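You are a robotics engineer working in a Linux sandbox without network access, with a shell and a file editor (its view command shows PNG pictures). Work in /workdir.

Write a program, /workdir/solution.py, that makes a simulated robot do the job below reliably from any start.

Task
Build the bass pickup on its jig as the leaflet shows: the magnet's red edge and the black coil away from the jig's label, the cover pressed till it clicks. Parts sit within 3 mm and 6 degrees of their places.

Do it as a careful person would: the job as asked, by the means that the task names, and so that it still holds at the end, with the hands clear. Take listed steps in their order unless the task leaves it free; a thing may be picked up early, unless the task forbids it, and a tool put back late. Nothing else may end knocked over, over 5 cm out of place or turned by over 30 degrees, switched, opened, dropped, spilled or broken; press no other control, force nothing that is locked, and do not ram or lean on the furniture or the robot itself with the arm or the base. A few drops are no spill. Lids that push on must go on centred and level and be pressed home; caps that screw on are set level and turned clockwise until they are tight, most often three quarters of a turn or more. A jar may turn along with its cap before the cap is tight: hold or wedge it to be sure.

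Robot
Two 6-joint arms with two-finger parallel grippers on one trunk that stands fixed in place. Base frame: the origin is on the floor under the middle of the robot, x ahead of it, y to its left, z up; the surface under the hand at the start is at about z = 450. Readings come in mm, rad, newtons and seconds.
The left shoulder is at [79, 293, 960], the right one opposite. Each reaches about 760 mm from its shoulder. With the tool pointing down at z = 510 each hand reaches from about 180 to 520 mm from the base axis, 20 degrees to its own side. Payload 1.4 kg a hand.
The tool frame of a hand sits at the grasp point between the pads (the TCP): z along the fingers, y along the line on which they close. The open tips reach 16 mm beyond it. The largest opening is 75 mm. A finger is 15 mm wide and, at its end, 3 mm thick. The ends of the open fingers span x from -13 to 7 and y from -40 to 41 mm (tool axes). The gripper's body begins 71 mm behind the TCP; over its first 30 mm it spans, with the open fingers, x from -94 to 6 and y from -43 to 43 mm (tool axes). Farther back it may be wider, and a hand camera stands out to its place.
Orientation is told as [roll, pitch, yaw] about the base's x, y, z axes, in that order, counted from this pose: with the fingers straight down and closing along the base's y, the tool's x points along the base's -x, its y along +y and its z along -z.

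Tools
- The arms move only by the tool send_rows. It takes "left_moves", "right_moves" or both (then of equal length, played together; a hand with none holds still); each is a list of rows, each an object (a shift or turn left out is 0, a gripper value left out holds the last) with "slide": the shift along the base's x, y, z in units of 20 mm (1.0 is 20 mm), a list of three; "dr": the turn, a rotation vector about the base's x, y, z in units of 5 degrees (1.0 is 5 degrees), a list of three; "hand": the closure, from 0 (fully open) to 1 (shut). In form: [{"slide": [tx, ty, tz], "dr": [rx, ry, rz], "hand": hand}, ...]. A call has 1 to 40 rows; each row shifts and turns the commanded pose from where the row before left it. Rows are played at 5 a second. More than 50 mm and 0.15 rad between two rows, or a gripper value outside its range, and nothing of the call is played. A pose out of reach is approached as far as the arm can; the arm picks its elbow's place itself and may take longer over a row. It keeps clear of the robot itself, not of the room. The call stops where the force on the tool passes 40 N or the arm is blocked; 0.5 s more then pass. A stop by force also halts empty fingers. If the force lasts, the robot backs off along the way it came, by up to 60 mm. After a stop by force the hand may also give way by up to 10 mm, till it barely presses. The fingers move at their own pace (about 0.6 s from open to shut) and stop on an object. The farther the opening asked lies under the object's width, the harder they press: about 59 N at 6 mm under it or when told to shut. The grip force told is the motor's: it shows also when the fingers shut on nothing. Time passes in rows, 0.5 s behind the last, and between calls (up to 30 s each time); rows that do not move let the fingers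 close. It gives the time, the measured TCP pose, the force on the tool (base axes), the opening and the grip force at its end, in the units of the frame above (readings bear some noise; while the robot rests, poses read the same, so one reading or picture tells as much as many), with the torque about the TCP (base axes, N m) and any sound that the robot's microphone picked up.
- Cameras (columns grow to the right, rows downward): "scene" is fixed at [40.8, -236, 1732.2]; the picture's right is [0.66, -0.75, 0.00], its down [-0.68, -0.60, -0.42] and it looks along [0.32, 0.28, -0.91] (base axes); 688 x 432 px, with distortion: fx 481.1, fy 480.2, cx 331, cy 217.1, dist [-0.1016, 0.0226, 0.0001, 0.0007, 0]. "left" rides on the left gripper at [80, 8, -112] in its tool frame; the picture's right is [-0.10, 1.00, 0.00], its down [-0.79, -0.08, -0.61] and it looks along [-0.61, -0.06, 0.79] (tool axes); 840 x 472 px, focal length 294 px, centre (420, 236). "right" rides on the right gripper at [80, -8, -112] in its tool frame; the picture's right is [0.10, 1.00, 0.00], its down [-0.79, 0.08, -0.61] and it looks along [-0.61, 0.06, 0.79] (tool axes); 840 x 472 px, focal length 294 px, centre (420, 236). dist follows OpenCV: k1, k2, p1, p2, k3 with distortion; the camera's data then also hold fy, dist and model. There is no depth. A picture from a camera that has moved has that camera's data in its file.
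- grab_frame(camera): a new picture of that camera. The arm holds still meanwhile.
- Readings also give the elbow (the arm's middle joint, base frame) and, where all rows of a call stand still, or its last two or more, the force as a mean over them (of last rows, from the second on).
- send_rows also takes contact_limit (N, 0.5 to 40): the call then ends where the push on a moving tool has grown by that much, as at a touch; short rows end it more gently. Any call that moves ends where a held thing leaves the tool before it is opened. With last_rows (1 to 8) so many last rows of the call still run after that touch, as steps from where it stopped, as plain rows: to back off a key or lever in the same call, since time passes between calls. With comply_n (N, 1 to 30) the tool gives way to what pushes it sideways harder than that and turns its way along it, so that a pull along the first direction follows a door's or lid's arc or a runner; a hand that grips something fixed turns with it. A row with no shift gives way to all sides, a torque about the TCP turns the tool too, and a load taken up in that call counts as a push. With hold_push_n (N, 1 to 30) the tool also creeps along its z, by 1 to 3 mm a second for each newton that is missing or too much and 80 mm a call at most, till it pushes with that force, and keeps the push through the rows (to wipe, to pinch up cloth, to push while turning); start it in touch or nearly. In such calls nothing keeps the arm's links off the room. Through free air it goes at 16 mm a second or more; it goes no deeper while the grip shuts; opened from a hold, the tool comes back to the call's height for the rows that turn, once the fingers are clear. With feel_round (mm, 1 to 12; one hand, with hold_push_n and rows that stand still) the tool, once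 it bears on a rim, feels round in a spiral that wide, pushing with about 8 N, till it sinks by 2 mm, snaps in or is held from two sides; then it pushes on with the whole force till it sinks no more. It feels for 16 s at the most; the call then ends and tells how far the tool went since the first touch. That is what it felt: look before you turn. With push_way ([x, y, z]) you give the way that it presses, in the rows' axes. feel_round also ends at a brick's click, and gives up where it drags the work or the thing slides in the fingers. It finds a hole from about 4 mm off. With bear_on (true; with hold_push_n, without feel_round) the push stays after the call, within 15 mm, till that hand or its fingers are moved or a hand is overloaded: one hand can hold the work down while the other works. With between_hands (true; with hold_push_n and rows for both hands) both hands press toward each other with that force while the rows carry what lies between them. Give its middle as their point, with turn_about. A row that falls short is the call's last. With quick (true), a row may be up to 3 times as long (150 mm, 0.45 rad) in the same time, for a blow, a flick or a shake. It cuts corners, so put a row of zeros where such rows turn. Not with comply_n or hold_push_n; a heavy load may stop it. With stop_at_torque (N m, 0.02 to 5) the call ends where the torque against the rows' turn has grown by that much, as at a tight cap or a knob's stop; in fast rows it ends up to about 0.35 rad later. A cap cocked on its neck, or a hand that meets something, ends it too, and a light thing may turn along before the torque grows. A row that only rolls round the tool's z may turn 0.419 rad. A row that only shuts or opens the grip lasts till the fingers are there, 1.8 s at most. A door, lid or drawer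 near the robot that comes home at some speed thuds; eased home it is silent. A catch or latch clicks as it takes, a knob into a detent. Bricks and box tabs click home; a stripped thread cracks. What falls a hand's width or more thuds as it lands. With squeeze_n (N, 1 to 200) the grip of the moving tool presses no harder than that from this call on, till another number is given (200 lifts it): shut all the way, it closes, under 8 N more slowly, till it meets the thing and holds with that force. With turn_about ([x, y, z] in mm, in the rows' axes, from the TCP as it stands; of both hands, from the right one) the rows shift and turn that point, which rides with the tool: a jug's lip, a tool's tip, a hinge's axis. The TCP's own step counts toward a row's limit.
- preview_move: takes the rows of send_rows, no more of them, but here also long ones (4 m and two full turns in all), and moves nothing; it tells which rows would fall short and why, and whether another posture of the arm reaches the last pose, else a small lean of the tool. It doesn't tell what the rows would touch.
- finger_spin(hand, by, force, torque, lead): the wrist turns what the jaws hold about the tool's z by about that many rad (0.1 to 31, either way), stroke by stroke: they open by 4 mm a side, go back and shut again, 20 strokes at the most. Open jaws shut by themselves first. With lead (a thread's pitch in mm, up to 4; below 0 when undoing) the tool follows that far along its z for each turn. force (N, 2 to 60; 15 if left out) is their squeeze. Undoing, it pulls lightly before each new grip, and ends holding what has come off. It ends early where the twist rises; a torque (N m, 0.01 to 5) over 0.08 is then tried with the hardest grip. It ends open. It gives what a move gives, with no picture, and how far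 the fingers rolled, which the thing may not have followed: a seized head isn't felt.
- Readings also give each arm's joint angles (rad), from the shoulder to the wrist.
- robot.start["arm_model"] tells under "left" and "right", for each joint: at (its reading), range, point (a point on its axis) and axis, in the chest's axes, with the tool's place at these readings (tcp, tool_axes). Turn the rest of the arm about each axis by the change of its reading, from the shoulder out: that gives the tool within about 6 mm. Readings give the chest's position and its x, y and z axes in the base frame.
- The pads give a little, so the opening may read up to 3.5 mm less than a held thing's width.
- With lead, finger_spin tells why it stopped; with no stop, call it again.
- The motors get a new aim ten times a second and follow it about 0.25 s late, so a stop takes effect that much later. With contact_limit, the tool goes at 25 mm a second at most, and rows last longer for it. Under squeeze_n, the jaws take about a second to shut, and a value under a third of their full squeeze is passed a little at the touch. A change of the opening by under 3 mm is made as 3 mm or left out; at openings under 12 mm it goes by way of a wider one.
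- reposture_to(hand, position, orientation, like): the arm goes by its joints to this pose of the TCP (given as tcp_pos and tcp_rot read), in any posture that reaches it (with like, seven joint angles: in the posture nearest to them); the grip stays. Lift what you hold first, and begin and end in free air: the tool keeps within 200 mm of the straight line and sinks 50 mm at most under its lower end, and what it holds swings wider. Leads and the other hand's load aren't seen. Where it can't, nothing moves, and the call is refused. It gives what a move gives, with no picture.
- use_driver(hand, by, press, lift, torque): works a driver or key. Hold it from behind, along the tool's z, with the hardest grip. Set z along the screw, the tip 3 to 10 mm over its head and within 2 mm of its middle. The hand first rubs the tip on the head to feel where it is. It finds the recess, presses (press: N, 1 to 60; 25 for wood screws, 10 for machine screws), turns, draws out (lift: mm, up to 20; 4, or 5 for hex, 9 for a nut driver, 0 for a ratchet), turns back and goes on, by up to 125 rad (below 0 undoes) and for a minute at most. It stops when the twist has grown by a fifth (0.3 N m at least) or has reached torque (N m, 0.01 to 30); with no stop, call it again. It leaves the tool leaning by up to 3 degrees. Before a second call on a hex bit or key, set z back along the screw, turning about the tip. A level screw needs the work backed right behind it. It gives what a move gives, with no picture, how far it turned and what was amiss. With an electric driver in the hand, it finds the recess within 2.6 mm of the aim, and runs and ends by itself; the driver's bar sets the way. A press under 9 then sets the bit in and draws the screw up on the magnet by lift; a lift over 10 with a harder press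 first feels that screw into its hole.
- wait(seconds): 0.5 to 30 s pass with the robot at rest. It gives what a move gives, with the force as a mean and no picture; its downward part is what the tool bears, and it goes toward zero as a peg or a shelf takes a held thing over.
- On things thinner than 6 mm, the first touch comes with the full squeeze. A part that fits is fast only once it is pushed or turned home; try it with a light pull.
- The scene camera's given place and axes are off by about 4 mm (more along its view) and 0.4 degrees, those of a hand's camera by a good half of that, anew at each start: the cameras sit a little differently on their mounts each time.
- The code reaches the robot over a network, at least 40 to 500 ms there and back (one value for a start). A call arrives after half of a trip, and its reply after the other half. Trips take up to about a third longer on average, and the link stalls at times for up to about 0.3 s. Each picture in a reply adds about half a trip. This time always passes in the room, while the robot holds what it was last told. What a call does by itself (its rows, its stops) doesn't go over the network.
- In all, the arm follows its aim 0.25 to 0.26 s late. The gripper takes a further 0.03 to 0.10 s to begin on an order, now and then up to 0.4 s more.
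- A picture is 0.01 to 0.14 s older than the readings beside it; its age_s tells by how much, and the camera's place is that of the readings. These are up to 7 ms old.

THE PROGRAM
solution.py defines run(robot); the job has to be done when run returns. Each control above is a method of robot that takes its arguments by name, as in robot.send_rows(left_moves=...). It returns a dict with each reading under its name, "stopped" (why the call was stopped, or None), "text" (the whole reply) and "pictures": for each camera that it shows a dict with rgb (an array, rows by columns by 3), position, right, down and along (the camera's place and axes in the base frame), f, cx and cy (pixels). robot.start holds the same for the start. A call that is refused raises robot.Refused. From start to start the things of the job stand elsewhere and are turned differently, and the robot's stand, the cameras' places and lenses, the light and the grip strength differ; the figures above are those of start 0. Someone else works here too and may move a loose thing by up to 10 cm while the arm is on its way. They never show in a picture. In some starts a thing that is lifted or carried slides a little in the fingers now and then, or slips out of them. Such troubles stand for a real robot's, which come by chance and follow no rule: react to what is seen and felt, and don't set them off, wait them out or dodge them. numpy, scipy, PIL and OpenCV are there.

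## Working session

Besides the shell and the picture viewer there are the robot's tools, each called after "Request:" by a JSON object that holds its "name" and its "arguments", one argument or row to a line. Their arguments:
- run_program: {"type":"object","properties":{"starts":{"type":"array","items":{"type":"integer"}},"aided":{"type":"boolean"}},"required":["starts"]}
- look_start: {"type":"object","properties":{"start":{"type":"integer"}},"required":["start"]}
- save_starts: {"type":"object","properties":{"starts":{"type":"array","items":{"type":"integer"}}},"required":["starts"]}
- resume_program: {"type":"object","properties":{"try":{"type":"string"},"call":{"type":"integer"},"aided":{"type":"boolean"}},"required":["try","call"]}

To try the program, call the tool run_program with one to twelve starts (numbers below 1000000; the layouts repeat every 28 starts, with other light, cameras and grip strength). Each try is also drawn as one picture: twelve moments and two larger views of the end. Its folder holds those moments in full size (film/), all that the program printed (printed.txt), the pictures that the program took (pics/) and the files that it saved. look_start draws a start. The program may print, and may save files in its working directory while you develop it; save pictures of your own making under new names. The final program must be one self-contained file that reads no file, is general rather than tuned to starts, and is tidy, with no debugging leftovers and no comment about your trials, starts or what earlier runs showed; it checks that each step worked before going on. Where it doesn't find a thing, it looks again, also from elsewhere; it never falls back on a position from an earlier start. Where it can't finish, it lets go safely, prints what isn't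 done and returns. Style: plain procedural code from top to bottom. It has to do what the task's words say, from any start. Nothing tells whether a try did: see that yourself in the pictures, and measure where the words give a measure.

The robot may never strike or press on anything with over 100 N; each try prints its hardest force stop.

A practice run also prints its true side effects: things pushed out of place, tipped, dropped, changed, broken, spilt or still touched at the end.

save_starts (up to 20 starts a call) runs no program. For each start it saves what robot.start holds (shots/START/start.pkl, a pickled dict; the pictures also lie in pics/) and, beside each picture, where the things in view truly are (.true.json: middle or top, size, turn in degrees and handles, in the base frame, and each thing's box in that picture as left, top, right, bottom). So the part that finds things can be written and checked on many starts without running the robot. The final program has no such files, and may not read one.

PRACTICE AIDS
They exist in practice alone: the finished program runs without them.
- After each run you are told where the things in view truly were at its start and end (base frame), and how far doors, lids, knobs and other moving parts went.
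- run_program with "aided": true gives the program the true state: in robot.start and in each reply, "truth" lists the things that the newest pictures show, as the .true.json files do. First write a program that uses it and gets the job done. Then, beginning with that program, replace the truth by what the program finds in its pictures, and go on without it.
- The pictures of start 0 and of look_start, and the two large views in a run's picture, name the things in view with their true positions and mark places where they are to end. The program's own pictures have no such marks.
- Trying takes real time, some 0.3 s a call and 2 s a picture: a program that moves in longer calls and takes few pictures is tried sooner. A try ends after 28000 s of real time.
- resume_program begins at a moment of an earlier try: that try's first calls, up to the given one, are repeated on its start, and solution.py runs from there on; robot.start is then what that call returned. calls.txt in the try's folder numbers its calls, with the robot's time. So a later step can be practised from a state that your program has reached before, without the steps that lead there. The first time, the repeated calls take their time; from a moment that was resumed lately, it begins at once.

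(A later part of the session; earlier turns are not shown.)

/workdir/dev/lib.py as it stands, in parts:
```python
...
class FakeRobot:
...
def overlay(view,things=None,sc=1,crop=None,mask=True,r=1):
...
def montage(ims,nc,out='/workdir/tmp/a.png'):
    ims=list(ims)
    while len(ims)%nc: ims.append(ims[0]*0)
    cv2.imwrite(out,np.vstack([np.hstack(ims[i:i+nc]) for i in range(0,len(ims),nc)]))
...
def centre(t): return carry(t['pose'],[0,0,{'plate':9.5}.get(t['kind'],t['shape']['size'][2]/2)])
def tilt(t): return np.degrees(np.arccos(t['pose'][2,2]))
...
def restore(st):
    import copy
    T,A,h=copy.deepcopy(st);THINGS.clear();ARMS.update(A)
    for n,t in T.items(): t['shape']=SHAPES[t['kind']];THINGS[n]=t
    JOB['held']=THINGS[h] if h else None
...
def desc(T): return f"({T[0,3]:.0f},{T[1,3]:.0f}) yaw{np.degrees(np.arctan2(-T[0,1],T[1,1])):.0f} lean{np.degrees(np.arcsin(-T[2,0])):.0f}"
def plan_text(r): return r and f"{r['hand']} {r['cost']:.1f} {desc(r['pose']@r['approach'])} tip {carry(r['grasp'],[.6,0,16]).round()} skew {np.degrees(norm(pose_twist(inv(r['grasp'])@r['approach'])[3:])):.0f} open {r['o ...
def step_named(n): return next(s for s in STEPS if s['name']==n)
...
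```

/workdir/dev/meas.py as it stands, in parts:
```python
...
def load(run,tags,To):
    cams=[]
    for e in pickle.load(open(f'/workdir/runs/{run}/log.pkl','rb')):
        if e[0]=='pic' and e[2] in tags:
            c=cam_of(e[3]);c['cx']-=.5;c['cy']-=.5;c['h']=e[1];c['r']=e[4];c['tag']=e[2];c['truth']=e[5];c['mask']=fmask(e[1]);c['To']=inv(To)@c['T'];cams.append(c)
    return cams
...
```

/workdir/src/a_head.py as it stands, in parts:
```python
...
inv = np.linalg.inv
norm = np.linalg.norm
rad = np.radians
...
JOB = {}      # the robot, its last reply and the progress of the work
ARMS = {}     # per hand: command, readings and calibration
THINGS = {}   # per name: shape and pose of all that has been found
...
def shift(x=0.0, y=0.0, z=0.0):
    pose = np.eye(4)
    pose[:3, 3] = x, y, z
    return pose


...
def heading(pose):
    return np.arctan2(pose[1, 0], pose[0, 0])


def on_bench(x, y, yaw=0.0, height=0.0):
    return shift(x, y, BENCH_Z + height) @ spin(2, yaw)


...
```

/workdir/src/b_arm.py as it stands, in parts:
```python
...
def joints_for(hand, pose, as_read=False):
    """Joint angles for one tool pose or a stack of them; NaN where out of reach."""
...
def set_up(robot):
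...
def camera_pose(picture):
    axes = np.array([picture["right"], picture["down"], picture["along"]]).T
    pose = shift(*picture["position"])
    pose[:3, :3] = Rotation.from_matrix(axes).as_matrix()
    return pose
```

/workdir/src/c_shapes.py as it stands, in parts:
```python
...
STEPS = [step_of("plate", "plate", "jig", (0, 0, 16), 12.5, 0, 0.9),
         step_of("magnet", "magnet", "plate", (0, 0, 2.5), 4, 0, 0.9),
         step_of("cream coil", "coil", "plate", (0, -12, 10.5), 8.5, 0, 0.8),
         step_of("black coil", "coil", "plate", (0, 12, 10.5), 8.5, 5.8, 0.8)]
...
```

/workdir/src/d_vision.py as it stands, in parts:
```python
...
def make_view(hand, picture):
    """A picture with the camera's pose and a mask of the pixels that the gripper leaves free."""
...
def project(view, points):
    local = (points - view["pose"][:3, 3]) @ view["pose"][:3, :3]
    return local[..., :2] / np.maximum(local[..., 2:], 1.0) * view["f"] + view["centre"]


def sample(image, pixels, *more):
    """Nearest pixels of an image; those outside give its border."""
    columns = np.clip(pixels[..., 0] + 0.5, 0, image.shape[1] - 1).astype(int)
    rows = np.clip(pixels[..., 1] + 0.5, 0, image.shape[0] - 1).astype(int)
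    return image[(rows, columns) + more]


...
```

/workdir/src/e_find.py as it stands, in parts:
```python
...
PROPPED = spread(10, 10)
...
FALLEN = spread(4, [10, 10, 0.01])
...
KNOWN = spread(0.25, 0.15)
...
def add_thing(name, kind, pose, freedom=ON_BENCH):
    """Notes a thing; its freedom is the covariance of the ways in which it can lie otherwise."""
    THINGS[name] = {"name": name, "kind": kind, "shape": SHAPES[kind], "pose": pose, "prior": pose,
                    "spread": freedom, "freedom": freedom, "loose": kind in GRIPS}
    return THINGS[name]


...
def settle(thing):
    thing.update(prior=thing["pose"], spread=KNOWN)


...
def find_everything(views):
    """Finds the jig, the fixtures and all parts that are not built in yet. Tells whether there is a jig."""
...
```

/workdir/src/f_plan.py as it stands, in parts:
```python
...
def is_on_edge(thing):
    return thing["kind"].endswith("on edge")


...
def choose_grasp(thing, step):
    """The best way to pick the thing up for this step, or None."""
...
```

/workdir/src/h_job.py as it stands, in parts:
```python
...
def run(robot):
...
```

```bash
cd /workdir && cat src/b_arm.py
```

```text
# ---------------------------------------------------------------- the arms

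SHOULDER_OUT, UPPER_ARM, FOREARM, WRIST_LINK = 20.0, 264.0, (245.0, 60.0), 74.0
WRIST_TO_TCP = np.array([44.0, 0.0, 166.3])
JOINT_LOW = np.array([-2.58, -1.535, 0.035, -1.535, 0.035, -2.059])
JOINT_HIGH = np.array([2.58, 2.059, 3.054, 1.535, 3.106, 2.059])
POINTING_DOWN = np.diag([-1.0, 1.0, -1.0, 1.0])
FULL_OPENING = 75.0

FRICTION = rad([0.4, 0.5, 1.0, 1.25, 1.1, 0.8])         # how far a moving joint trails its command
LOAD_FRICTION = rad([0.0, 0.125, 0.0, 0.0, 0.0, 0.0])   # and how much more for each N m
DROOP = rad([0.0, 0.1, 0.3, 0.0, 0.0, 0.0])             # middle of that band
BACKLASH = rad([0.065, 0.0, 0.0, 0.0, 0.065, 0.03])     # reading less link, by the side that is driven
FLEX = np.array([0.12, 0.04, 0.04, 0.04, 0.05, 0.05])   # and by how far the command leads
STIFFNESS = np.array([80, 80, 80, 10, 10, 10])          # N m for each rad of command beyond the joint
RESTING = rad([0.2, -0.1, -0.3, 0.0, 0.37, 0.3])        # command less reading at which a joint does not creep
PULSE = np.array([1.8, 1.55, 1.5, 1.25, 1.4, 1.25])     # the least pulse that moves a joint, in units of its friction
STEERED = np.array([0, 1, 0, 1, 1, 1])                  # the joints that make fine corrections
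WRIST = np.array([0, 0, 0, 1, 1, 1])

# An arm's errors: six each of joint offsets, sag under load, camera mount and root.
USUAL_ERRORS = np.r_[np.zeros(6), rad([0, 0.06, 0.03, 0.45, 0.75, 0]), np.zeros(6), 0, 0, -1.5, 0, rad(-0.7), 0]
ERROR_SPREAD = np.r_[rad([2, 1, 1, 2.5, 2, 2]), rad([0.001, 0.06, 0.12, 0.3, 0.4, 0.001]),
                     2.2, 2.2, 2.8, rad([0.3, 0.3, 0.3]), 3, 2, 3, rad([0.25, 0.5, 0.001])]


def arm_root(hand, as_read=False):
    return ARMS[hand]["root"] @ twist_pose(ARMS[hand]["errors"][18:] * (not as_read))


def arm_chain(hand, q, as_read=False):
    """Tool pose at joint angles q (or a stack of them), with a point on each joint's axis and the axis."""
    side, q = SIDE[hand], np.transpose(q)
    links = ((arm_root(hand, as_read), 2, q[0]),
             (shift(SHOULDER_OUT), 1, q[1]),
             (shift(z=UPPER_ARM), 1, q[2] - np.pi / 2),
             (shift(FOREARM[0], 0, FOREARM[1]), 1, q[3]),
             (shift(WRIST_LINK), 2, side * (q[4] - np.pi / 2)),
             (np.eye(4), 0, q[5]))
    pose, points, axes = np.eye(4), [], []
    for link, axis, angle in links:
        pose = pose @ link @ spin(axis, angle)
        points.append(pose[..., :3, 3])
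        axes.append(pose[..., :3, axis])
    axes[4] = axes[4] * side
    return pose @ spin(1, np.pi / 2) @ shift(*WRIST_TO_TCP), np.array(points), np.array(axes)


def tool_at(hand, q, as_read=False):
    return arm_chain(hand, q, as_read)[0]


def joints_for(hand, pose, as_read=False):
    """Joint angles for one tool pose or a stack of them; NaN where out of reach."""
    pose = inv(arm_root(hand, as_read)) @ pose
    turn = pose[..., :3, :3]
    wrist = pose[..., :3, 3] - turn @ WRIST_TO_TCP
    swing = np.arctan2(wrist[..., 1], wrist[..., 0])
    local = spin(2, -swing)[..., :3, :3] @ turn
    sideways = np.arcsin(np.clip(local[..., 1, 2], -1, 1))
    pitch = np.arctan2(-local[..., 2, 2], local[..., 0, 2])
    rest = (spin(2, -sideways) @ spin(1, -pitch))[..., :3, :3] @ local
    roll = np.arctan2(rest[..., 2, 1], rest[..., 1, 1])
    out = np.hypot(wrist[..., 0], wrist[..., 1]) - SHOULDER_OUT - WRIST_LINK * np.cos(pitch)
    up = wrist[..., 2] + WRIST_LINK * np.sin(pitch)
    span = np.hypot(out, up)
    cosine = (UPPER_ARM ** 2 + span ** 2 - norm(FOREARM) ** 2) / (2 * UPPER_ARM * span)
    shoulder = np.arctan2(out, up) - np.arccos(np.where(abs(cosine) <= 1, cosine, np.nan))
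    forearm = np.arctan2(FOREARM[1], FOREARM[0]) - np.arctan2(
        up - UPPER_ARM * np.cos(shoulder), out - UPPER_ARM * np.sin(shoulder))
    return np.stack([swing, shoulder, forearm - shoulder + np.pi / 2, pitch - forearm,
                     np.pi / 2 + SIDE[hand] * sideways, roll], -1)


def joint_room(q):
    """Angle left to the nearest joint limit or to the stretched elbow; -1 out of reach."""
    room = np.minimum(q - JOINT_LOW, JOINT_HIGH - q).min(-1)
    return np.nan_to_num(np.minimum(room, (q[..., 2] - 0.45) / 2), nan=-1.0)


def gravity_load(hand, q):
    """Weight moment on each joint, in N m."""
    pose, points, axes = arm_chain(hand, q)
    masses = ((1, 1.4, (points[1] + points[2]) / 2), (2, 1.0, (points[2] + points[3]) / 2),
              (3, 0.45, points[4]), (5, 0.8, carry(pose, [-35, 0, -100])))
    load = np.zeros(6)
    for joint, mass, centre in masses:
        moment = np.cross(centre - points[:joint + 1], -0.00981 * mass * UP)
        load[:joint + 1] += (moment * axes[:joint + 1]).sum(1)
    return load


def joint_error(hand, q):
    """True joint angles less those that are read, as far as calibrated."""
    errors = ARMS[hand]["errors"]
    return errors[:6] + errors[6:12] * gravity_load(hand, q)


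def pose_as_read(hand, tools):
    """What the robot would read with its tool truly at this pose, or at a stack of them."""
    return tool_at(hand, joints_for(hand, tools) - joint_error(hand, ARMS[hand]["q"]), True)


def pose_from(position, angles):
    """A tool pose from the way in which the robot tells it."""
    pose = shift(*position)
    pose[:3, :3] = Rotation.from_euler("xyz", angles).as_matrix()
    return pose @ POINTING_DOWN


def friction(hand, q):
    return FRICTION + LOAD_FRICTION * abs(gravity_load(hand, q))


def read_joints(reply, hand):
    """The joint angles as read, refined by the tool's position, which is told more finely."""
    q = np.delete(reply[hand + "_joint angles"], 2) * [-SIDE[hand], 1, 1, 1, 1, -SIDE[hand]]
    tool, points, axes = arm_chain(hand, q, True)
    return q + np.linalg.pinv(np.cross(axes, tool[:3, 3] - points).T) @ (reply[hand + "_tcp_pos"] - tool[:3, 3])


def listen(reply):
    JOB["clicked"] |= any(sound in reply["text"] for sound in ("click", "snap"))


def take_readings(reply):
    """Stores each arm's joint angles, freed of the give between motor and link."""
    JOB["reply"] = reply
    listen(reply)
    for hand, arm in ARMS.items():
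        q = read_joints(reply, hand)
        lead = arm["command"] - q
        arm["q"] = q - BACKLASH * np.tanh(lead / (0.1 * FRICTION)) - FLEX * lead
        arm["opening"] = reply[hand + "_opening"]


def true_joints(hand):
    arm = ARMS[hand]
    return arm["q"] + joint_error(hand, arm["q"]) + arm["bias"]


def tool_pose(hand):
    return tool_at(hand, true_joints(hand))


def set_up(robot):
    JOB.clear()
    THINGS.clear()
    JOB.update(robot=robot, held=None, clicked=False, pressed=None, misses=[], setbacks=0, let_go={})
    start = robot.start
    for hand in SIDE:
        points = np.array(start["arm_model"][hand]["point"]) + start["chest position"]
        ARMS[hand] = {"root": shift(points[0, 0], points[0, 1], points[1, 2]), "errors": USUAL_ERRORS,
                      "bias": np.zeros(6), "pulse": np.tile(PULSE, (2, 1))}
        ARMS[hand]["command"] = read_joints(start, hand)
        tool = pose_from(start[hand + "_tcp_pos"], start[hand + "_tcp_rot"])
        ARMS[hand]["mount"] = inv(tool) @ camera_pose(start["pictures"][hand])
    take_readings(start)
    reset_commands()


# ---------------------------------------------------------------- motion

def row_between(first, second):
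    """The row from one pose to another, in the steps of 0.1 mm and 0.01 degrees in which rows are played."""
    turn = Rotation.from_matrix(second[:3, :3] @ first[:3, :3].T).as_rotvec(degrees=True)
    return {"slide": ((second - first)[:3, 3].round(1) / 20).tolist(), "dr": (turn.round(2) / 5).tolist()}


def after_row(pose, row):
    turned = twist_pose(np.r_[0, 0, 0, rad(row["dr"]) * 5]) @ pose
    turned[:3, 3] = pose[:3, 3] + np.array(row["slide"]) * 20
    return turned


def row_size(row):
    """A row's length as a share of the longest that is played."""
    return max(norm(row["slide"]) * 20 / 49, rad(norm(row["dr"]) * 5) / 0.147)


def reset_commands():
    """Sets each arm's command, which is unknown at the start and after a stop, to a pose just above the arm's."""
    robot = JOB["robot"]
    for hand, arm in ARMS.items():
        reply = JOB["reply"]
        position, angles = np.array(reply[hand + "_tcp_pos"]), reply[hand + "_tcp_rot"]
        try:
            reply = robot.reposture_to(hand=hand, position=(position + 3 * UP).tolist(), orientation=list(angles))
            position = position + 3 * UP
        except robot.Refused:
            pass
        arm["sent"] = pose_from(position, angles)
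        q = joints_for(hand, arm["sent"], True)
        arm["rest"] = arm["command"] = np.where(np.isnan(q), read_joints(reply, hand), q)
        take_readings(reply)


def play(hand, commands, opening=None):
    """Sends joint commands, in one row each or as many as it takes. Tells whether all were played."""
    arm = ARMS[hand]
    steps, last = [], arm["command"]
    for command in commands:
        command = np.clip(command, JOINT_LOW + 0.01, JOINT_HIGH - 0.01)
        command[2] = max(command[2], 0.36)
        count = 1 + int(1.1 * row_size(row_between(tool_at(hand, last), tool_at(hand, command))))
        steps += list(np.linspace(last, command, count + 1)[1:])
        last = command
    for first in range(0, len(steps), 40):
        rows = []
        for command in steps[first:first + 40]:
            rows.append(row_between(arm["sent"], tool_at(hand, command, True)))
            arm.update(command=command, sent=after_row(arm["sent"], rows[-1]))
        if opening is not None:
            rows[0]["hand"] = float(np.clip(1 - opening / FULL_OPENING, 0, 1))
        reply = JOB["robot"].send_rows(**{hand + "_moves": rows})
        take_readings(reply)
        if reply["stopped"] or "out of reach" in reply["text"]:
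            reset_commands()
            return False
    return True


def set_fingers(hand, opening):
    play(hand, [ARMS[hand]["command"]] * 6, opening)


def follow(hand, path, opening=None):
    """Moves along true joint angles, leading each joint by its friction, and lets the joints rest."""
    arm = ARMS[hand]
    if np.isnan(path).any():
        return False
    path = np.array([arm["q"]] + [q - joint_error(hand, q) - arm["bias"] for q in path])
    leads = np.clip(np.diff(path, axis=0) * len(path) / rad(0.3), -1, 1) * friction(hand, path[-1])
    commands = [path[0] - DROOP + 0.9 * leads[0]] + list(path[1:] - DROOP + leads)
    arm["rest"] = path[-1] + RESTING
    return play(hand, commands + [commands[-1]] * 2 + [(commands[-1] + arm["rest"]) / 2, arm["rest"]], opening)


def slide_to(hand, pose, step=3.0):
    """Moves the tool along a straight line, by about step mm a row."""
    here = tool_pose(hand)
    way = pose_twist(inv(here) @ pose)
    count = 2 + int((norm(way[:3]) + 100 * norm(way[3:])) / step)
    return follow(hand, joints_for(hand, here @ twist_pose(np.linspace(0, 1, count + 1)[1:, None] * way)))


def nudge(hand, change):
    """Turns joints by fractions of a degree with one short pulse, and learns how strong a pulse they need."""
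    arm = ARMS[hand]
    before, way, band = arm["q"], np.sign(change), friction(hand, arm["q"])
    index = (way > 0).astype(int), np.arange(6)
    pulse = before + way * (arm["pulse"][index] * band + 2.2 * abs(change)) - DROOP
    rest = np.where(way, before + change / 2 + RESTING, arm["rest"])
    play(hand, [np.where(way, pulse, rest), rest, rest])
    arm["rest"] = np.where(way, arm["q"] + RESTING, arm["rest"])
    arm["pulse"][index] += np.clip(way * (change - (arm["q"] - before)) / band, -0.12, 0.12)
    arm["pulse"] = np.clip(arm["pulse"], PULSE - 0.5, PULSE + 0.9)


def work_frame():
    """What is being steered, in the tool's frame: the held thing, or else the fingertips."""
    return JOB["held"]["grip"] if JOB["held"] else shift(z=FINGER_TIP)


def work_pose(hand):
    return tool_pose(hand) @ work_frame()


def joint_effects(hand, q):
    """How the work frame moves with each joint: along x, y and z, and about the upright."""
    tool, points, axes = arm_chain(hand, q)
    return np.c_[np.cross(axes, (tool @ work_frame())[:3, 3] - points), axes[:, 2]]


def dip(hand, depth):
    """Lowers the work frame, or raises it, by the shoulder alone. Tells whether it went that far."""
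    arm, way = ARMS[hand], np.sign(depth)
    goal, per_mm = work_pose(hand)[2, 3] - depth, -1 / joint_effects(hand, true_joints(hand))[1, 2]
    command = arm["rest"].copy()
    command[1] = arm["q"][1] - DROOP[1] + 0.6 * way * friction(hand, arm["q"])[1]
    for _ in range(int(abs(depth) / 1.5) + 9):
        command[1] += 1.5 * way * per_mm
        if not play(hand, np.linspace(arm["command"], command, 3)[1:]):
            return False
        arrived = way * (work_pose(hand)[2, 3] - goal) < 0
        if arrived:
            break
    command[1] = arm["q"][1] + RESTING[1]
    arm["rest"] = command
    play(hand, np.linspace(arm["command"], command, 4)[1:])
    return arrived


def wrist_move(hand, q, way):
    """The turns of the wrist's joints that take the work frame sideways, and how far it rises by them."""
    effects = joint_effects(hand, q)[3:]
    change = np.linalg.solve(effects[:, [0, 1, 3]].T, np.r_[way[:2], 0])
    return change, change @ effects[:, 2]


def draw(hand, way):
    """Draws the work frame sideways by the wrist alone, which then goes on pulling at what has stopped it."""
    arm = ARMS[hand]
    change = wrist_move(hand, true_joints(hand), way)[0]
    arm["rest"] = arm["rest"].copy()
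    arm["rest"][3:] = arm["q"][3:] + change + np.sign(change) * FRICTION[3:]
    play(hand, np.linspace(arm["command"], arm["rest"], 9)[1:])


def press(hand, force):
    """Pushes straight down, harder and harder, until just after a click or up to the force; then lets up."""
    arm = ARMS[hand]
    start, rest = work_pose(hand), arm["rest"]
    for push in np.arange(4, force + 1, 3):
        heard = JOB["clicked"]
        torques = -push / 1000 * joint_effects(hand, true_joints(hand))[:, 2]
        lead = torques / STIFFNESS
        command = rest + lead + np.clip(lead, -FRICTION, FRICTION) * (abs(torques) > 1)
        if not play(hand, list(np.linspace(arm["command"], command, 4)[1:]) + [command]):
            return
        if heard and push > 15 or norm((work_pose(hand) - start)[:2, 3]) > 8:
            break
    play(hand, np.linspace(arm["command"], rest, 7)[1:])


def hand_pose(x, y, z, yaw, lean):
    """Tool pose whose camera looks toward yaw, the hand leaning back by lean."""
    return shift(x, y, z) @ spin(2, yaw) @ spin(1, -lean) @ POINTING_DOWN


def camera_pose(picture):
    axes = np.array([picture["right"], picture["down"], picture["along"]]).T
    pose = shift(*picture["position"])
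    pose[:3, :3] = Rotation.from_matrix(axes).as_matrix()
    return pose
```

Request:
{"name": "save_starts", "arguments": {
  "starts": [106,117]
}}

```text
shots/106: start.pkl, pics/000_scene.true.json, pics/000_right.true.json, pics/000_left.true.json
shots/117: start.pkl, pics/000_scene.true.json, pics/000_right.true.json, pics/000_left.true.json
```

```bash
cd /workdir && cat >> dev/lib.py <<'E'
def raw_setup(run):
    import json
    global RAW
    s=int(run.split('start')[1]);r=FakeRobot();r.start=pickle.load(open(f'/workdir/shots/{s}/start.pkl','rb'));set_up(r)
    RAW=sorted((int(os.path.basename(p).split('_')[0]),p) for p in glob.glob(f'/workdir/runs/{run}/pics/*.png') if '/000_' not in p)
def raw_view(p,opening):
    import json
    hand=p[:-4].split('_')[-1];pic=json.load(open(p[:-4]+'.json'));pic['rgb']=cv2.imread(p)[...,::-1].copy()
    a=ARMS[hand];a['q']=joints_for(hand,camera_pose(pic)@inv(a['mount']),True);a['opening']=opening;a['bias']=np.zeros(6)
    return make_view(hand,pic)
def raw_survey(last):
    P=[p for n,p in RAW if n<=last][-28:]
    return [raw_view(p,75.*((k%14)%4==0)) for k,p in enumerate(P)]
def mark_built(names):
    for s in STEPS:
        if s['name'] in names:
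            THINGS.pop(s['name'],None)
            settle(add_thing(s['name'],s['kind'],THINGS[s['on']]['pose']@shift(*s['at']),KNOWN));THINGS[s['name']]['loose']=False
def listing(): return ' | '.join(f"{n[:7]} {t['kind'][-4:] if is_on_edge(t) else ''}{t['score']:.2f}"+'^'*int(t['freedom'] is PROPPED or t['freedom'] is FALLEN)+f" {centre(t).round().astype(int)}" for n,t in THINGS.items() if 'score' in t and (t['loose'] or n=='rest'))
def crops(V,c,things,n=6,sc=2,size=(210,165),nc=3):
    ims=[];c=np.array(c,float)
    for v in V:
        p=project(v,c[None])[0];d=norm(v['pose'][:3,3]-c)
        if 30<p[0]<810 and 20<p[1]<450 and sample(v['free'],p[None].astype(np.float32))[0]>0.5: ims.append((d,overlay(v,things,sc=sc,crop=(p[0],p[1])+size,mask=False)))
    montage([i for d,i in sorted(ims,key=lambda x:x[0])][:n],nc)
E
cat > tmp/t106.py <<'E'
exec(open('/workdir/dev/lib.py').read())
raw_setup('036_start106')
V=raw_survey(61);find_everything(V);print(listing());save=pickle.dumps(({n:{k:v for k,v in t.items() if k!='shape'} for n,t in THINGS.items()},ARMS,None));open('tmp/s106.pkl','wb').write(save)
mark_built(['plate','magnet'])
ims=[cv2.resize(cv2.imread(p),None,fx=.5,fy=.5) for n,p in RAW if 120<n<140 or 195<=n<206]
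print([n for n,p in RAW if 120<n<140 or 195<=n<206])
montage(ims,3)
E
python tmp/t106.py
```

```text
cover 0.73 [ 396 -117  752] | ring 0.78 [ 563 -103  746] | cream c 0.66 [307 -86 746] | black c 0.71 [ 475 -271  746] | magnet 0.83 [ 314 -305  744] | plate 0.71^ [329  68 755] | rest 0.78 [346  -4 744] | pole 1 0.59 [662  93 752] | pole 2 0.57 [ 641 -123  753] | pole 3 0.57 [609  77 752] | pole 4 0.56 [ 334 -198  752] | pole 5 0.54 [ 297 -182  752] | pole 6 0.54 [520 141 752] | pole 7 0.48 [581 164 752] | pole 8 0.46 [417 117 752]
[121, 125, 128, 131, 133, 195, 197, 201, 203, 205]
```

View /workdir/tmp/a.png

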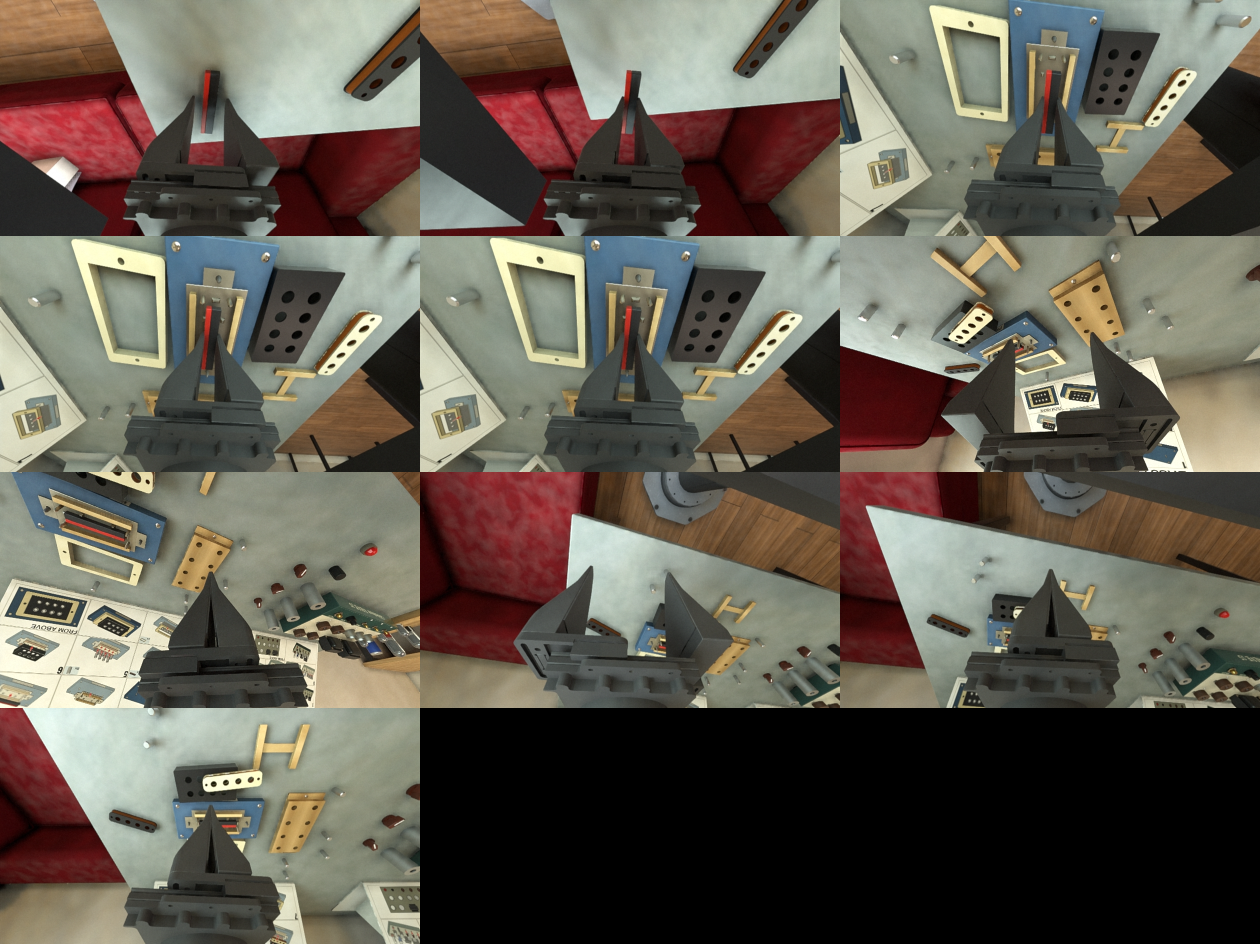

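```bash
cd /workdir && python - <<'E'
s=open('/workdir/dev/lib.py').read()
s=s.replace("""if '/000_' not in p)
def raw_view""","""if '/000_' not in p)
    G=[int(l.split()[0]) for l in open(f'/workdir/runs/{run}/calls.txt') if 'grab_frame' in l];assert len(G)==len(RAW),(len(G),len(RAW));RAW=[(g,p) for g,(n,p) in zip(G,RAW)]
def raw_view""")
open('/workdir/dev/lib.py','w').write(s)
E
cat > tmp/t106.py <<'E'
exec(open('/workdir/dev/lib.py').read())
raw_setup('036_start106')
restore(pickle.load(open('tmp/s106.pkl','rb')))
mark_built(['plate','magnet'])
JOB['let_go']={'plate':THINGS['plate']['pose'],'magnet':THINGS['magnet']['pose'],'cream coil':on_bench(375,-80,rad(-90),58)}
_fp=fit_part
def fit_part(name,views,kind,heights,patches):
    r=_fp(name,views,kind,heights,patches)
    if name in('cream coil','cover'):
        for f in sorted(r,key=lambda f:-f['rank'])[:3]: print('  ',name,kind,round(f['rank'],2),round(f['score'],2),f['pose'][:3,3].round(),np.degrees(heading(f['pose'])).round(),tilt(f).round())
    return r
for last in (194,262,320):
    V=raw_survey(last);find_everything(V);print(last,listing())
    if 'cream coil' in THINGS: print(plan_text(choose_grasp(THINGS['cream coil'],step_named('cream coil'))))
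crops(V,(385,-80,769),[t for t in THINGS.values() if t['loose']])
E
python tmp/t106.py
```

```text
   cover cover 0.93 0.56 [ 396. -117.  740.] 92.0 0.0
   cover cover 0.92 0.56 [ 396. -117.  740.] 92.0 0.0
   cover cover 0.91 0.56 [ 396. -117.  740.] 92.0 0.0
   cream coil coil 0.96 0.71 [386. -77. 763.] -84.0 1.0
   cream coil coil 0.95 0.7 [386. -77. 763.] -84.0 1.0
   cream coil coil 0.94 0.71 [385. -77. 763.] -84.0 1.0
   cream coil coil on edge 0.79 0.54 [ 373. -109.  745.] -86.0 18.0
   cream coil coil on edge 0.77 0.51 [499. 108. 729.] -1.0 0.0
   cream coil coil on edge 0.75 0.52 [ 375. -116.  740.] -86.0 18.0
194 rest 0.78 [346  -4 744] | cover 0.56 [ 396 -117  752] | ring 0.82 [ 563 -103  746] | black c 0.69 [ 475 -271  746] | cream c 0.71^ [386 -76 769] | pole 1 0.59 [ 640 -123  752] | pole 2 0.58 [662  93 752] | pole 3 0.56 [609  77 752] | pole 4 0.52 [ 297 -182  753] | pole 5 0.52 [521 141 752] | pole 6 0.50 [581 164 752] | pole 7 0.48 [ 334 -198  752] | pole 8 0.41 [418 117 752]Traceback (most recent call last):
  File "/workdir/tmp/t106.py", line 14, in <module>
    if 'cream coil' in THINGS: print(plan_text(choose_grasp(THINGS['cream coil'],step_named('cream coil'))))
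                                               ~~~~~~~~~~~~^^^^^^^^^^^^^^^^^^^^^^^^^^^^^^^^^^^^^^^^^^^^^^^
  File "/workdir/src/f_plan.py", line 213, in choose_grasp
    if np.isfinite(cost) and within_reach(plan["hand"], plan["pose"] @ plan["approach"], plan["opening"]):
                             ~~~~~~~~~~~~^^^^^^^^^^^^^^^^^^^^^^^^^^^^^^^^^^^^^^^^^^^^^^^^^^^^^^^^^^^^^^^^
  File "/workdir/src/f_plan.py", line 173, in within_reach
    use(hand)
    ~~~^^^^^^
  File "/workdir/src/g_act.py", line 51, in use
    park(other)
    ~~~~^^^^^^^
  File "/workdir/src/g_act.py", line 44, in park
    swing_to(hand, hand_pose(270, SIDE[hand] * 420, 970, 0, 0), FULL_OPENING)
    ~~~~~~~~^^^^^^^^^^^^^^^^^^^^^^^^^^^^^^^^^^^^^^^^^^^^^^^^^^^^^^^^^^^^^^^^^
  File "/workdir/src/g_act.py", line 40, in swing_to
    return follow(hand, np.where(np.isnan(higher).any(1)[:, None], path, higher), opening)
  File "/workdir/src/b_arm.py", line 236, in follow
    return play(hand, commands + [commands[-1]] * 2 + [(commands[-1] + arm["rest"]) / 2, arm["rest"]], opening)
  File "/workdir/src/b_arm.py", line 215, in play
    reply = JOB["robot"].send_rows(**{hand + "_moves": rows})
            ^^^^^^^^^^^^^^^^^^^^^^
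AttributeError: 'FakeRobot' object has no attribute 'send_rows'
```

View /workdir/tmp/a.png

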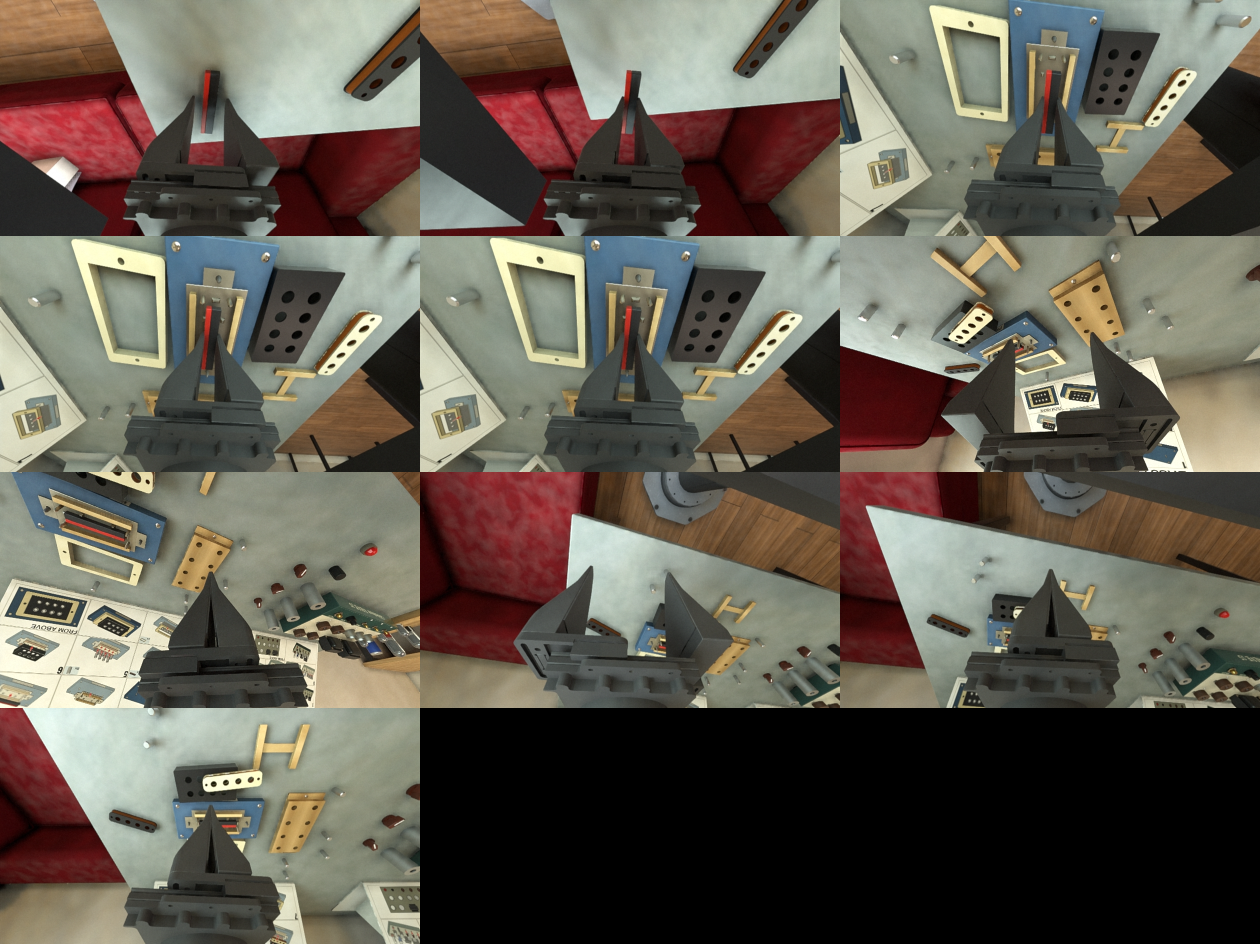

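```bash
cd /workdir && cat > tmp/t106b.py <<'E'
exec(open('/workdir/dev/lib.py').read())
import json
raw_setup('036_start106')
S=[(n,p) for n,p in RAW if 126<n<136 or 195<=n<208 or n>495]
for n,p in S:
    pic=json.load(open(p[:-4]+'.json'));h=p[:-4].split('_')[-1];T=camera_pose(pic)@inv(ARMS[h]['mount']);print(n,h,desc(T),T[2,3].round())
ims=[cv2.putText(cv2.resize(cv2.imread(p)[:340,160:680],None,fx=.6,fy=.6),str(n),(5,20),0,.7,(0,255,255),2) for n,p in S]
montage(ims,4)
E
python tmp/t106b.py
```

```text
127 right (302,-82) yaw88 lean2 772.0
129 right (302,-81) yaw88 lean2 758.0
132 right (302,-82) yaw88 lean2 810.0
197 right (446,-105) yaw90 lean11 812.0
199 right (447,-107) yaw90 lean12 806.0
201 right (447,-105) yaw90 lean12 786.0
207 left (249,281) yaw-8 lean-12 886.0
497 right (449,-81) yaw88 lean3 814.0
499 right (449,-82) yaw88 lean3 800.0
501 right (447,-84) yaw88 lean3 800.0
503 right (451,-83) yaw90 lean3 798.0
505 right (449,-85) yaw89 lean2 798.0
507 right (454,-83) yaw90 lean3 796.0
509 right (459,-83) yaw90 lean4 798.0
517 right (456,-85) yaw90 lean3 790.0
519 right (469,-81) yaw90 lean7 791.0
521 right (459,-86) yaw90 lean6 786.0
523 right (463,-85) yaw91 lean6 788.0
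```

View /workdir/tmp/a.png

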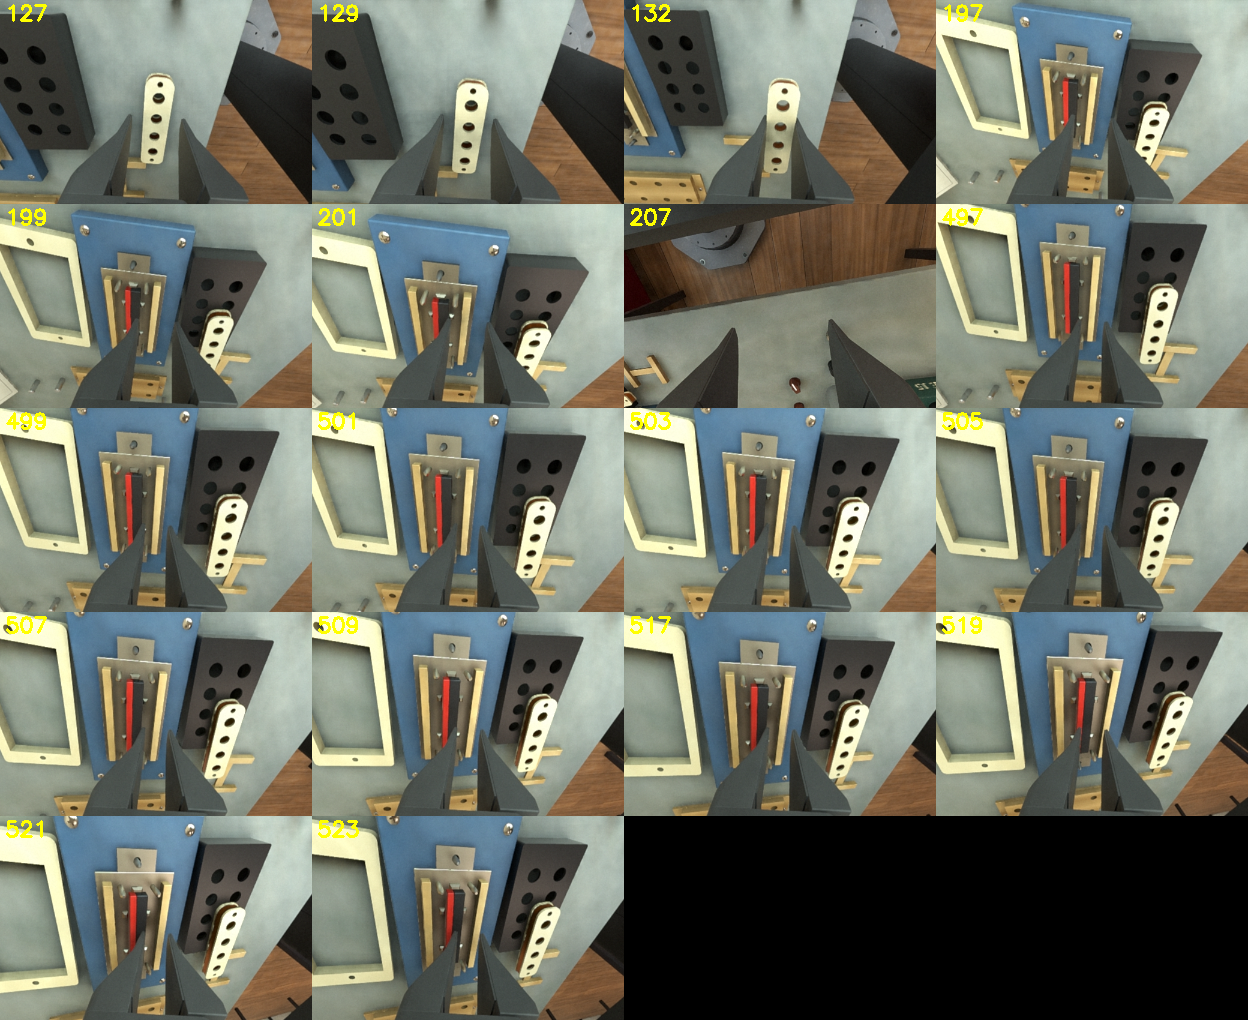

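```bash
cd /workdir && cat > tmp/t117b.py <<'E'
exec(open('/workdir/dev/lib.py').read())
import json
raw_setup('036_start117')
S=[(n,p) for n,p in RAW if 345<n<360 or 681<=n<775 or 946<n<972 or 1028<n<1033 or n>1090]
for n,p in S:
    pic=json.load(open(p[:-4]+'.json'));h=p[:-4].split('_')[-1];T=camera_pose(pic)@inv(ARMS[h]['mount']);print(n,h[0],desc(T),T[2,3].round(),end=' ; ')
S=[(n,p) for n,p in S if n in (347,349,351,353,355,359,684,686,688,700,712,716,726,736,746,752,949,951,955,963,967,1031,1093,1095,1103,1107,1115)]
ims=[cv2.putText(cv2.resize(cv2.imread(p)[20:300,250:590],None,fx=.75,fy=.75),str(n),(5,20),0,.7,(0,255,255),2) for n,p in S]
montage(ims,5)
E
python tmp/t117b.py
```

```text
346 l (478,22) yaw-134 lean-34 809.0 ; 350 r (498,-83) yaw-89 lean-16 815.0 ; 352 r (498,-86) yaw-89 lean-16 790.0 ; 354 r (498,-88) yaw-89 lean-16 789.0 ; 356 r (500,-88) yaw-89 lean-16 775.0 ; 358 r (501,-89) yaw-89 lean-16 774.0 ; 684 l (534,364) yaw46 lean55 810.0 ; 686 l (531,365) yaw44 lean57 791.0 ; 688 l (530,365) yaw43 lean59 762.0 ; 700 l (531,364) yaw43 lean59 762.0 ; 712 l (531,364) yaw43 lean59 762.0 ; 714 l (537,354) yaw39 lean64 774.0 ; 716 l (541,350) yaw36 lean64 774.0 ; 718 l (541,349) yaw36 lean64 776.0 ; 720 l (541,349) yaw35 lean64 776.0 ; 722 l (541,349) yaw35 lean64 775.0 ; 724 l (541,351) yaw36 lean63 772.0 ; 726 l (541,350) yaw36 lean64 774.0 ; 728 l (541,349) yaw35 lean64 776.0 ; 730 l (542,348) yaw35 lean64 776.0 ; 732 l (542,348) yaw35 lean64 776.0 ; 734 l (542,347) yaw35 lean65 777.0 ; 736 l (542,348) yaw35 lean64 776.0 ; 738 l (542,348) yaw35 lean65 776.0 ; 740 l (542,348) yaw35 lean64 776.0 ; 742 l (542,348) yaw35 lean64 776.0 ; 744 l (542,348) yaw35 lean64 776.0 ; 746 l (542,350) yaw36 lean63 773.0 ; 748 l (542,351) yaw36 lean63 772.0 ; 750 l (541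,354) yaw37 lean61 768.0 ; 752 l (543,365) yaw39 lean61 768.0 ; 774 l (263,252) yaw5 lean-9 881.0 ; 949 l (430,439) yaw6 lean44 807.0 ; 951 l (434,443) yaw2 lean42 776.0 ; 953 l (433,443) yaw2 lean41 776.0 ; 955 l (432,444) yaw3 lean41 775.0 ; 957 l (431,443) yaw3 lean41 775.0 ; 959 l (431,442) yaw4 lean41 775.0 ; 961 l (430,440) yaw5 lean44 756.0 ; 963 l (430,442) yaw5 lean44 756.0 ; 965 l (431,441) yaw4 lean44 757.0 ; 967 l (431,443) yaw4 lean44 757.0 ; 1031 l (570,114) yaw-1 lean42 809.0 ; 1093 l (540,373) yaw43 lean31 809.0 ; 1095 l (545,378) yaw40 lean28 792.0 ; 1103 l (543,377) yaw40 lean28 788.0 ; 1105 l (541,376) yaw40 lean27 788.0 ; 1107 l (542,378) yaw39 lean25 776.0 ; 1114 l (542,378) yaw39 lean25 774.0 ; 1116 l (542,377) yaw38 lean24 773.0 ; 
```

View /workdir/tmp/a.png

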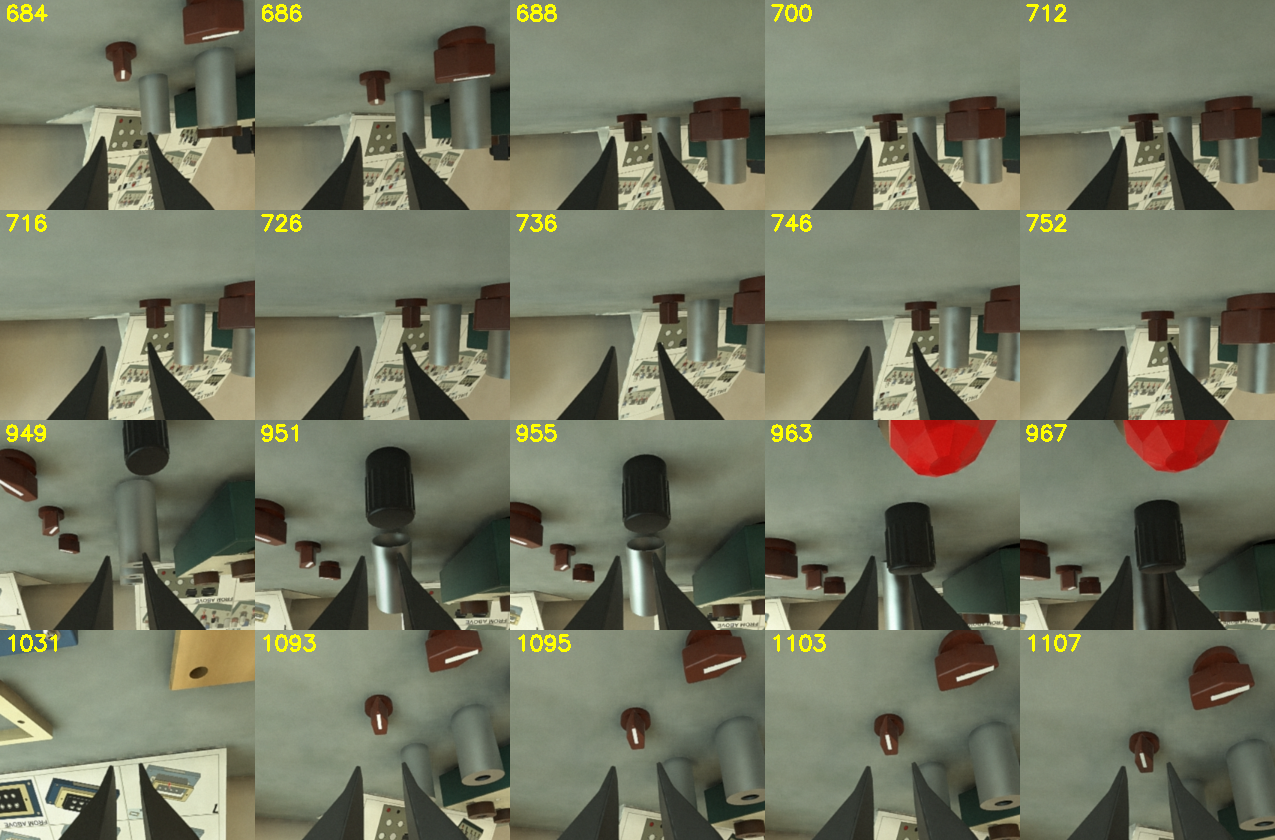

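```bash
cd /workdir && cat > tmp/t117.py <<'E'
exec(open('/workdir/dev/lib.py').read())
raw_setup('036_start117')
V=raw_survey(61);find_everything(V);print(listing());save=pickle.dumps(({n:{k:v for k,v in t.items() if k!='shape'} for n,t in THINGS.items()},ARMS,None));open('tmp/s117.pkl','wb').write(save)
S=[(n,p) for n,p in RAW if 349<n<360]
ims=[cv2.putText(cv2.resize(cv2.imread(p)[40:260,310:530],None,fx=1.8,fy=1.8,interpolation=2),str(n),(5,20),0,.7,(0,255,255),2) for n,p in S]
montage(ims,3)
E
python tmp/t117.py; sed -n 345,366p runs/036_start117/calls.txt | tr '\n' ';'
```

```text
cover 0.76 [293 -61 752] | ring 0.76 [583  26 746] | cream c 0.77 [ 402 -128  746] | black c 0.74 [664 -30 746] | magnet 0.86 [ 319 -176  744] | plate 0.78^ [343 100 758] | pole 1 0.57 [ 616 -146  753] | pole 2 0.53 [634 118 753] | pole 3 0.53 [494 -91 752] | pole 4 0.50 [481 108 753] | pole 5 0.48 [518 236 752] | pole 6 0.48 [412 243 752] | pole 7 0.48 [394 207 752] | pole 8 0.43 [560 257 752]
345 700.9 s send_rows;346 701.1 s grab_frame;347 710.5 s send_rows;348 710.8 s preview_move;349 717.4 s send_rows;350 717.6 s grab_frame;351 722.0 s send_rows;352 722.4 s grab_frame;353 724.3 s send_rows;354 724.6 s grab_frame;355 728.6 s send_rows;356 728.8 s grab_frame;357 730.9 s send_rows;358 731.1 s grab_frame;359 733.9 s send_rows;360 736.0 s send_rows;361 739.2 s send_rows;362 745.8 s send_rows;363 749.1 s send_rows;364 749.4 s grab_frame;365 753.2 s send_rows;366 753.4 s grab_frame;
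```

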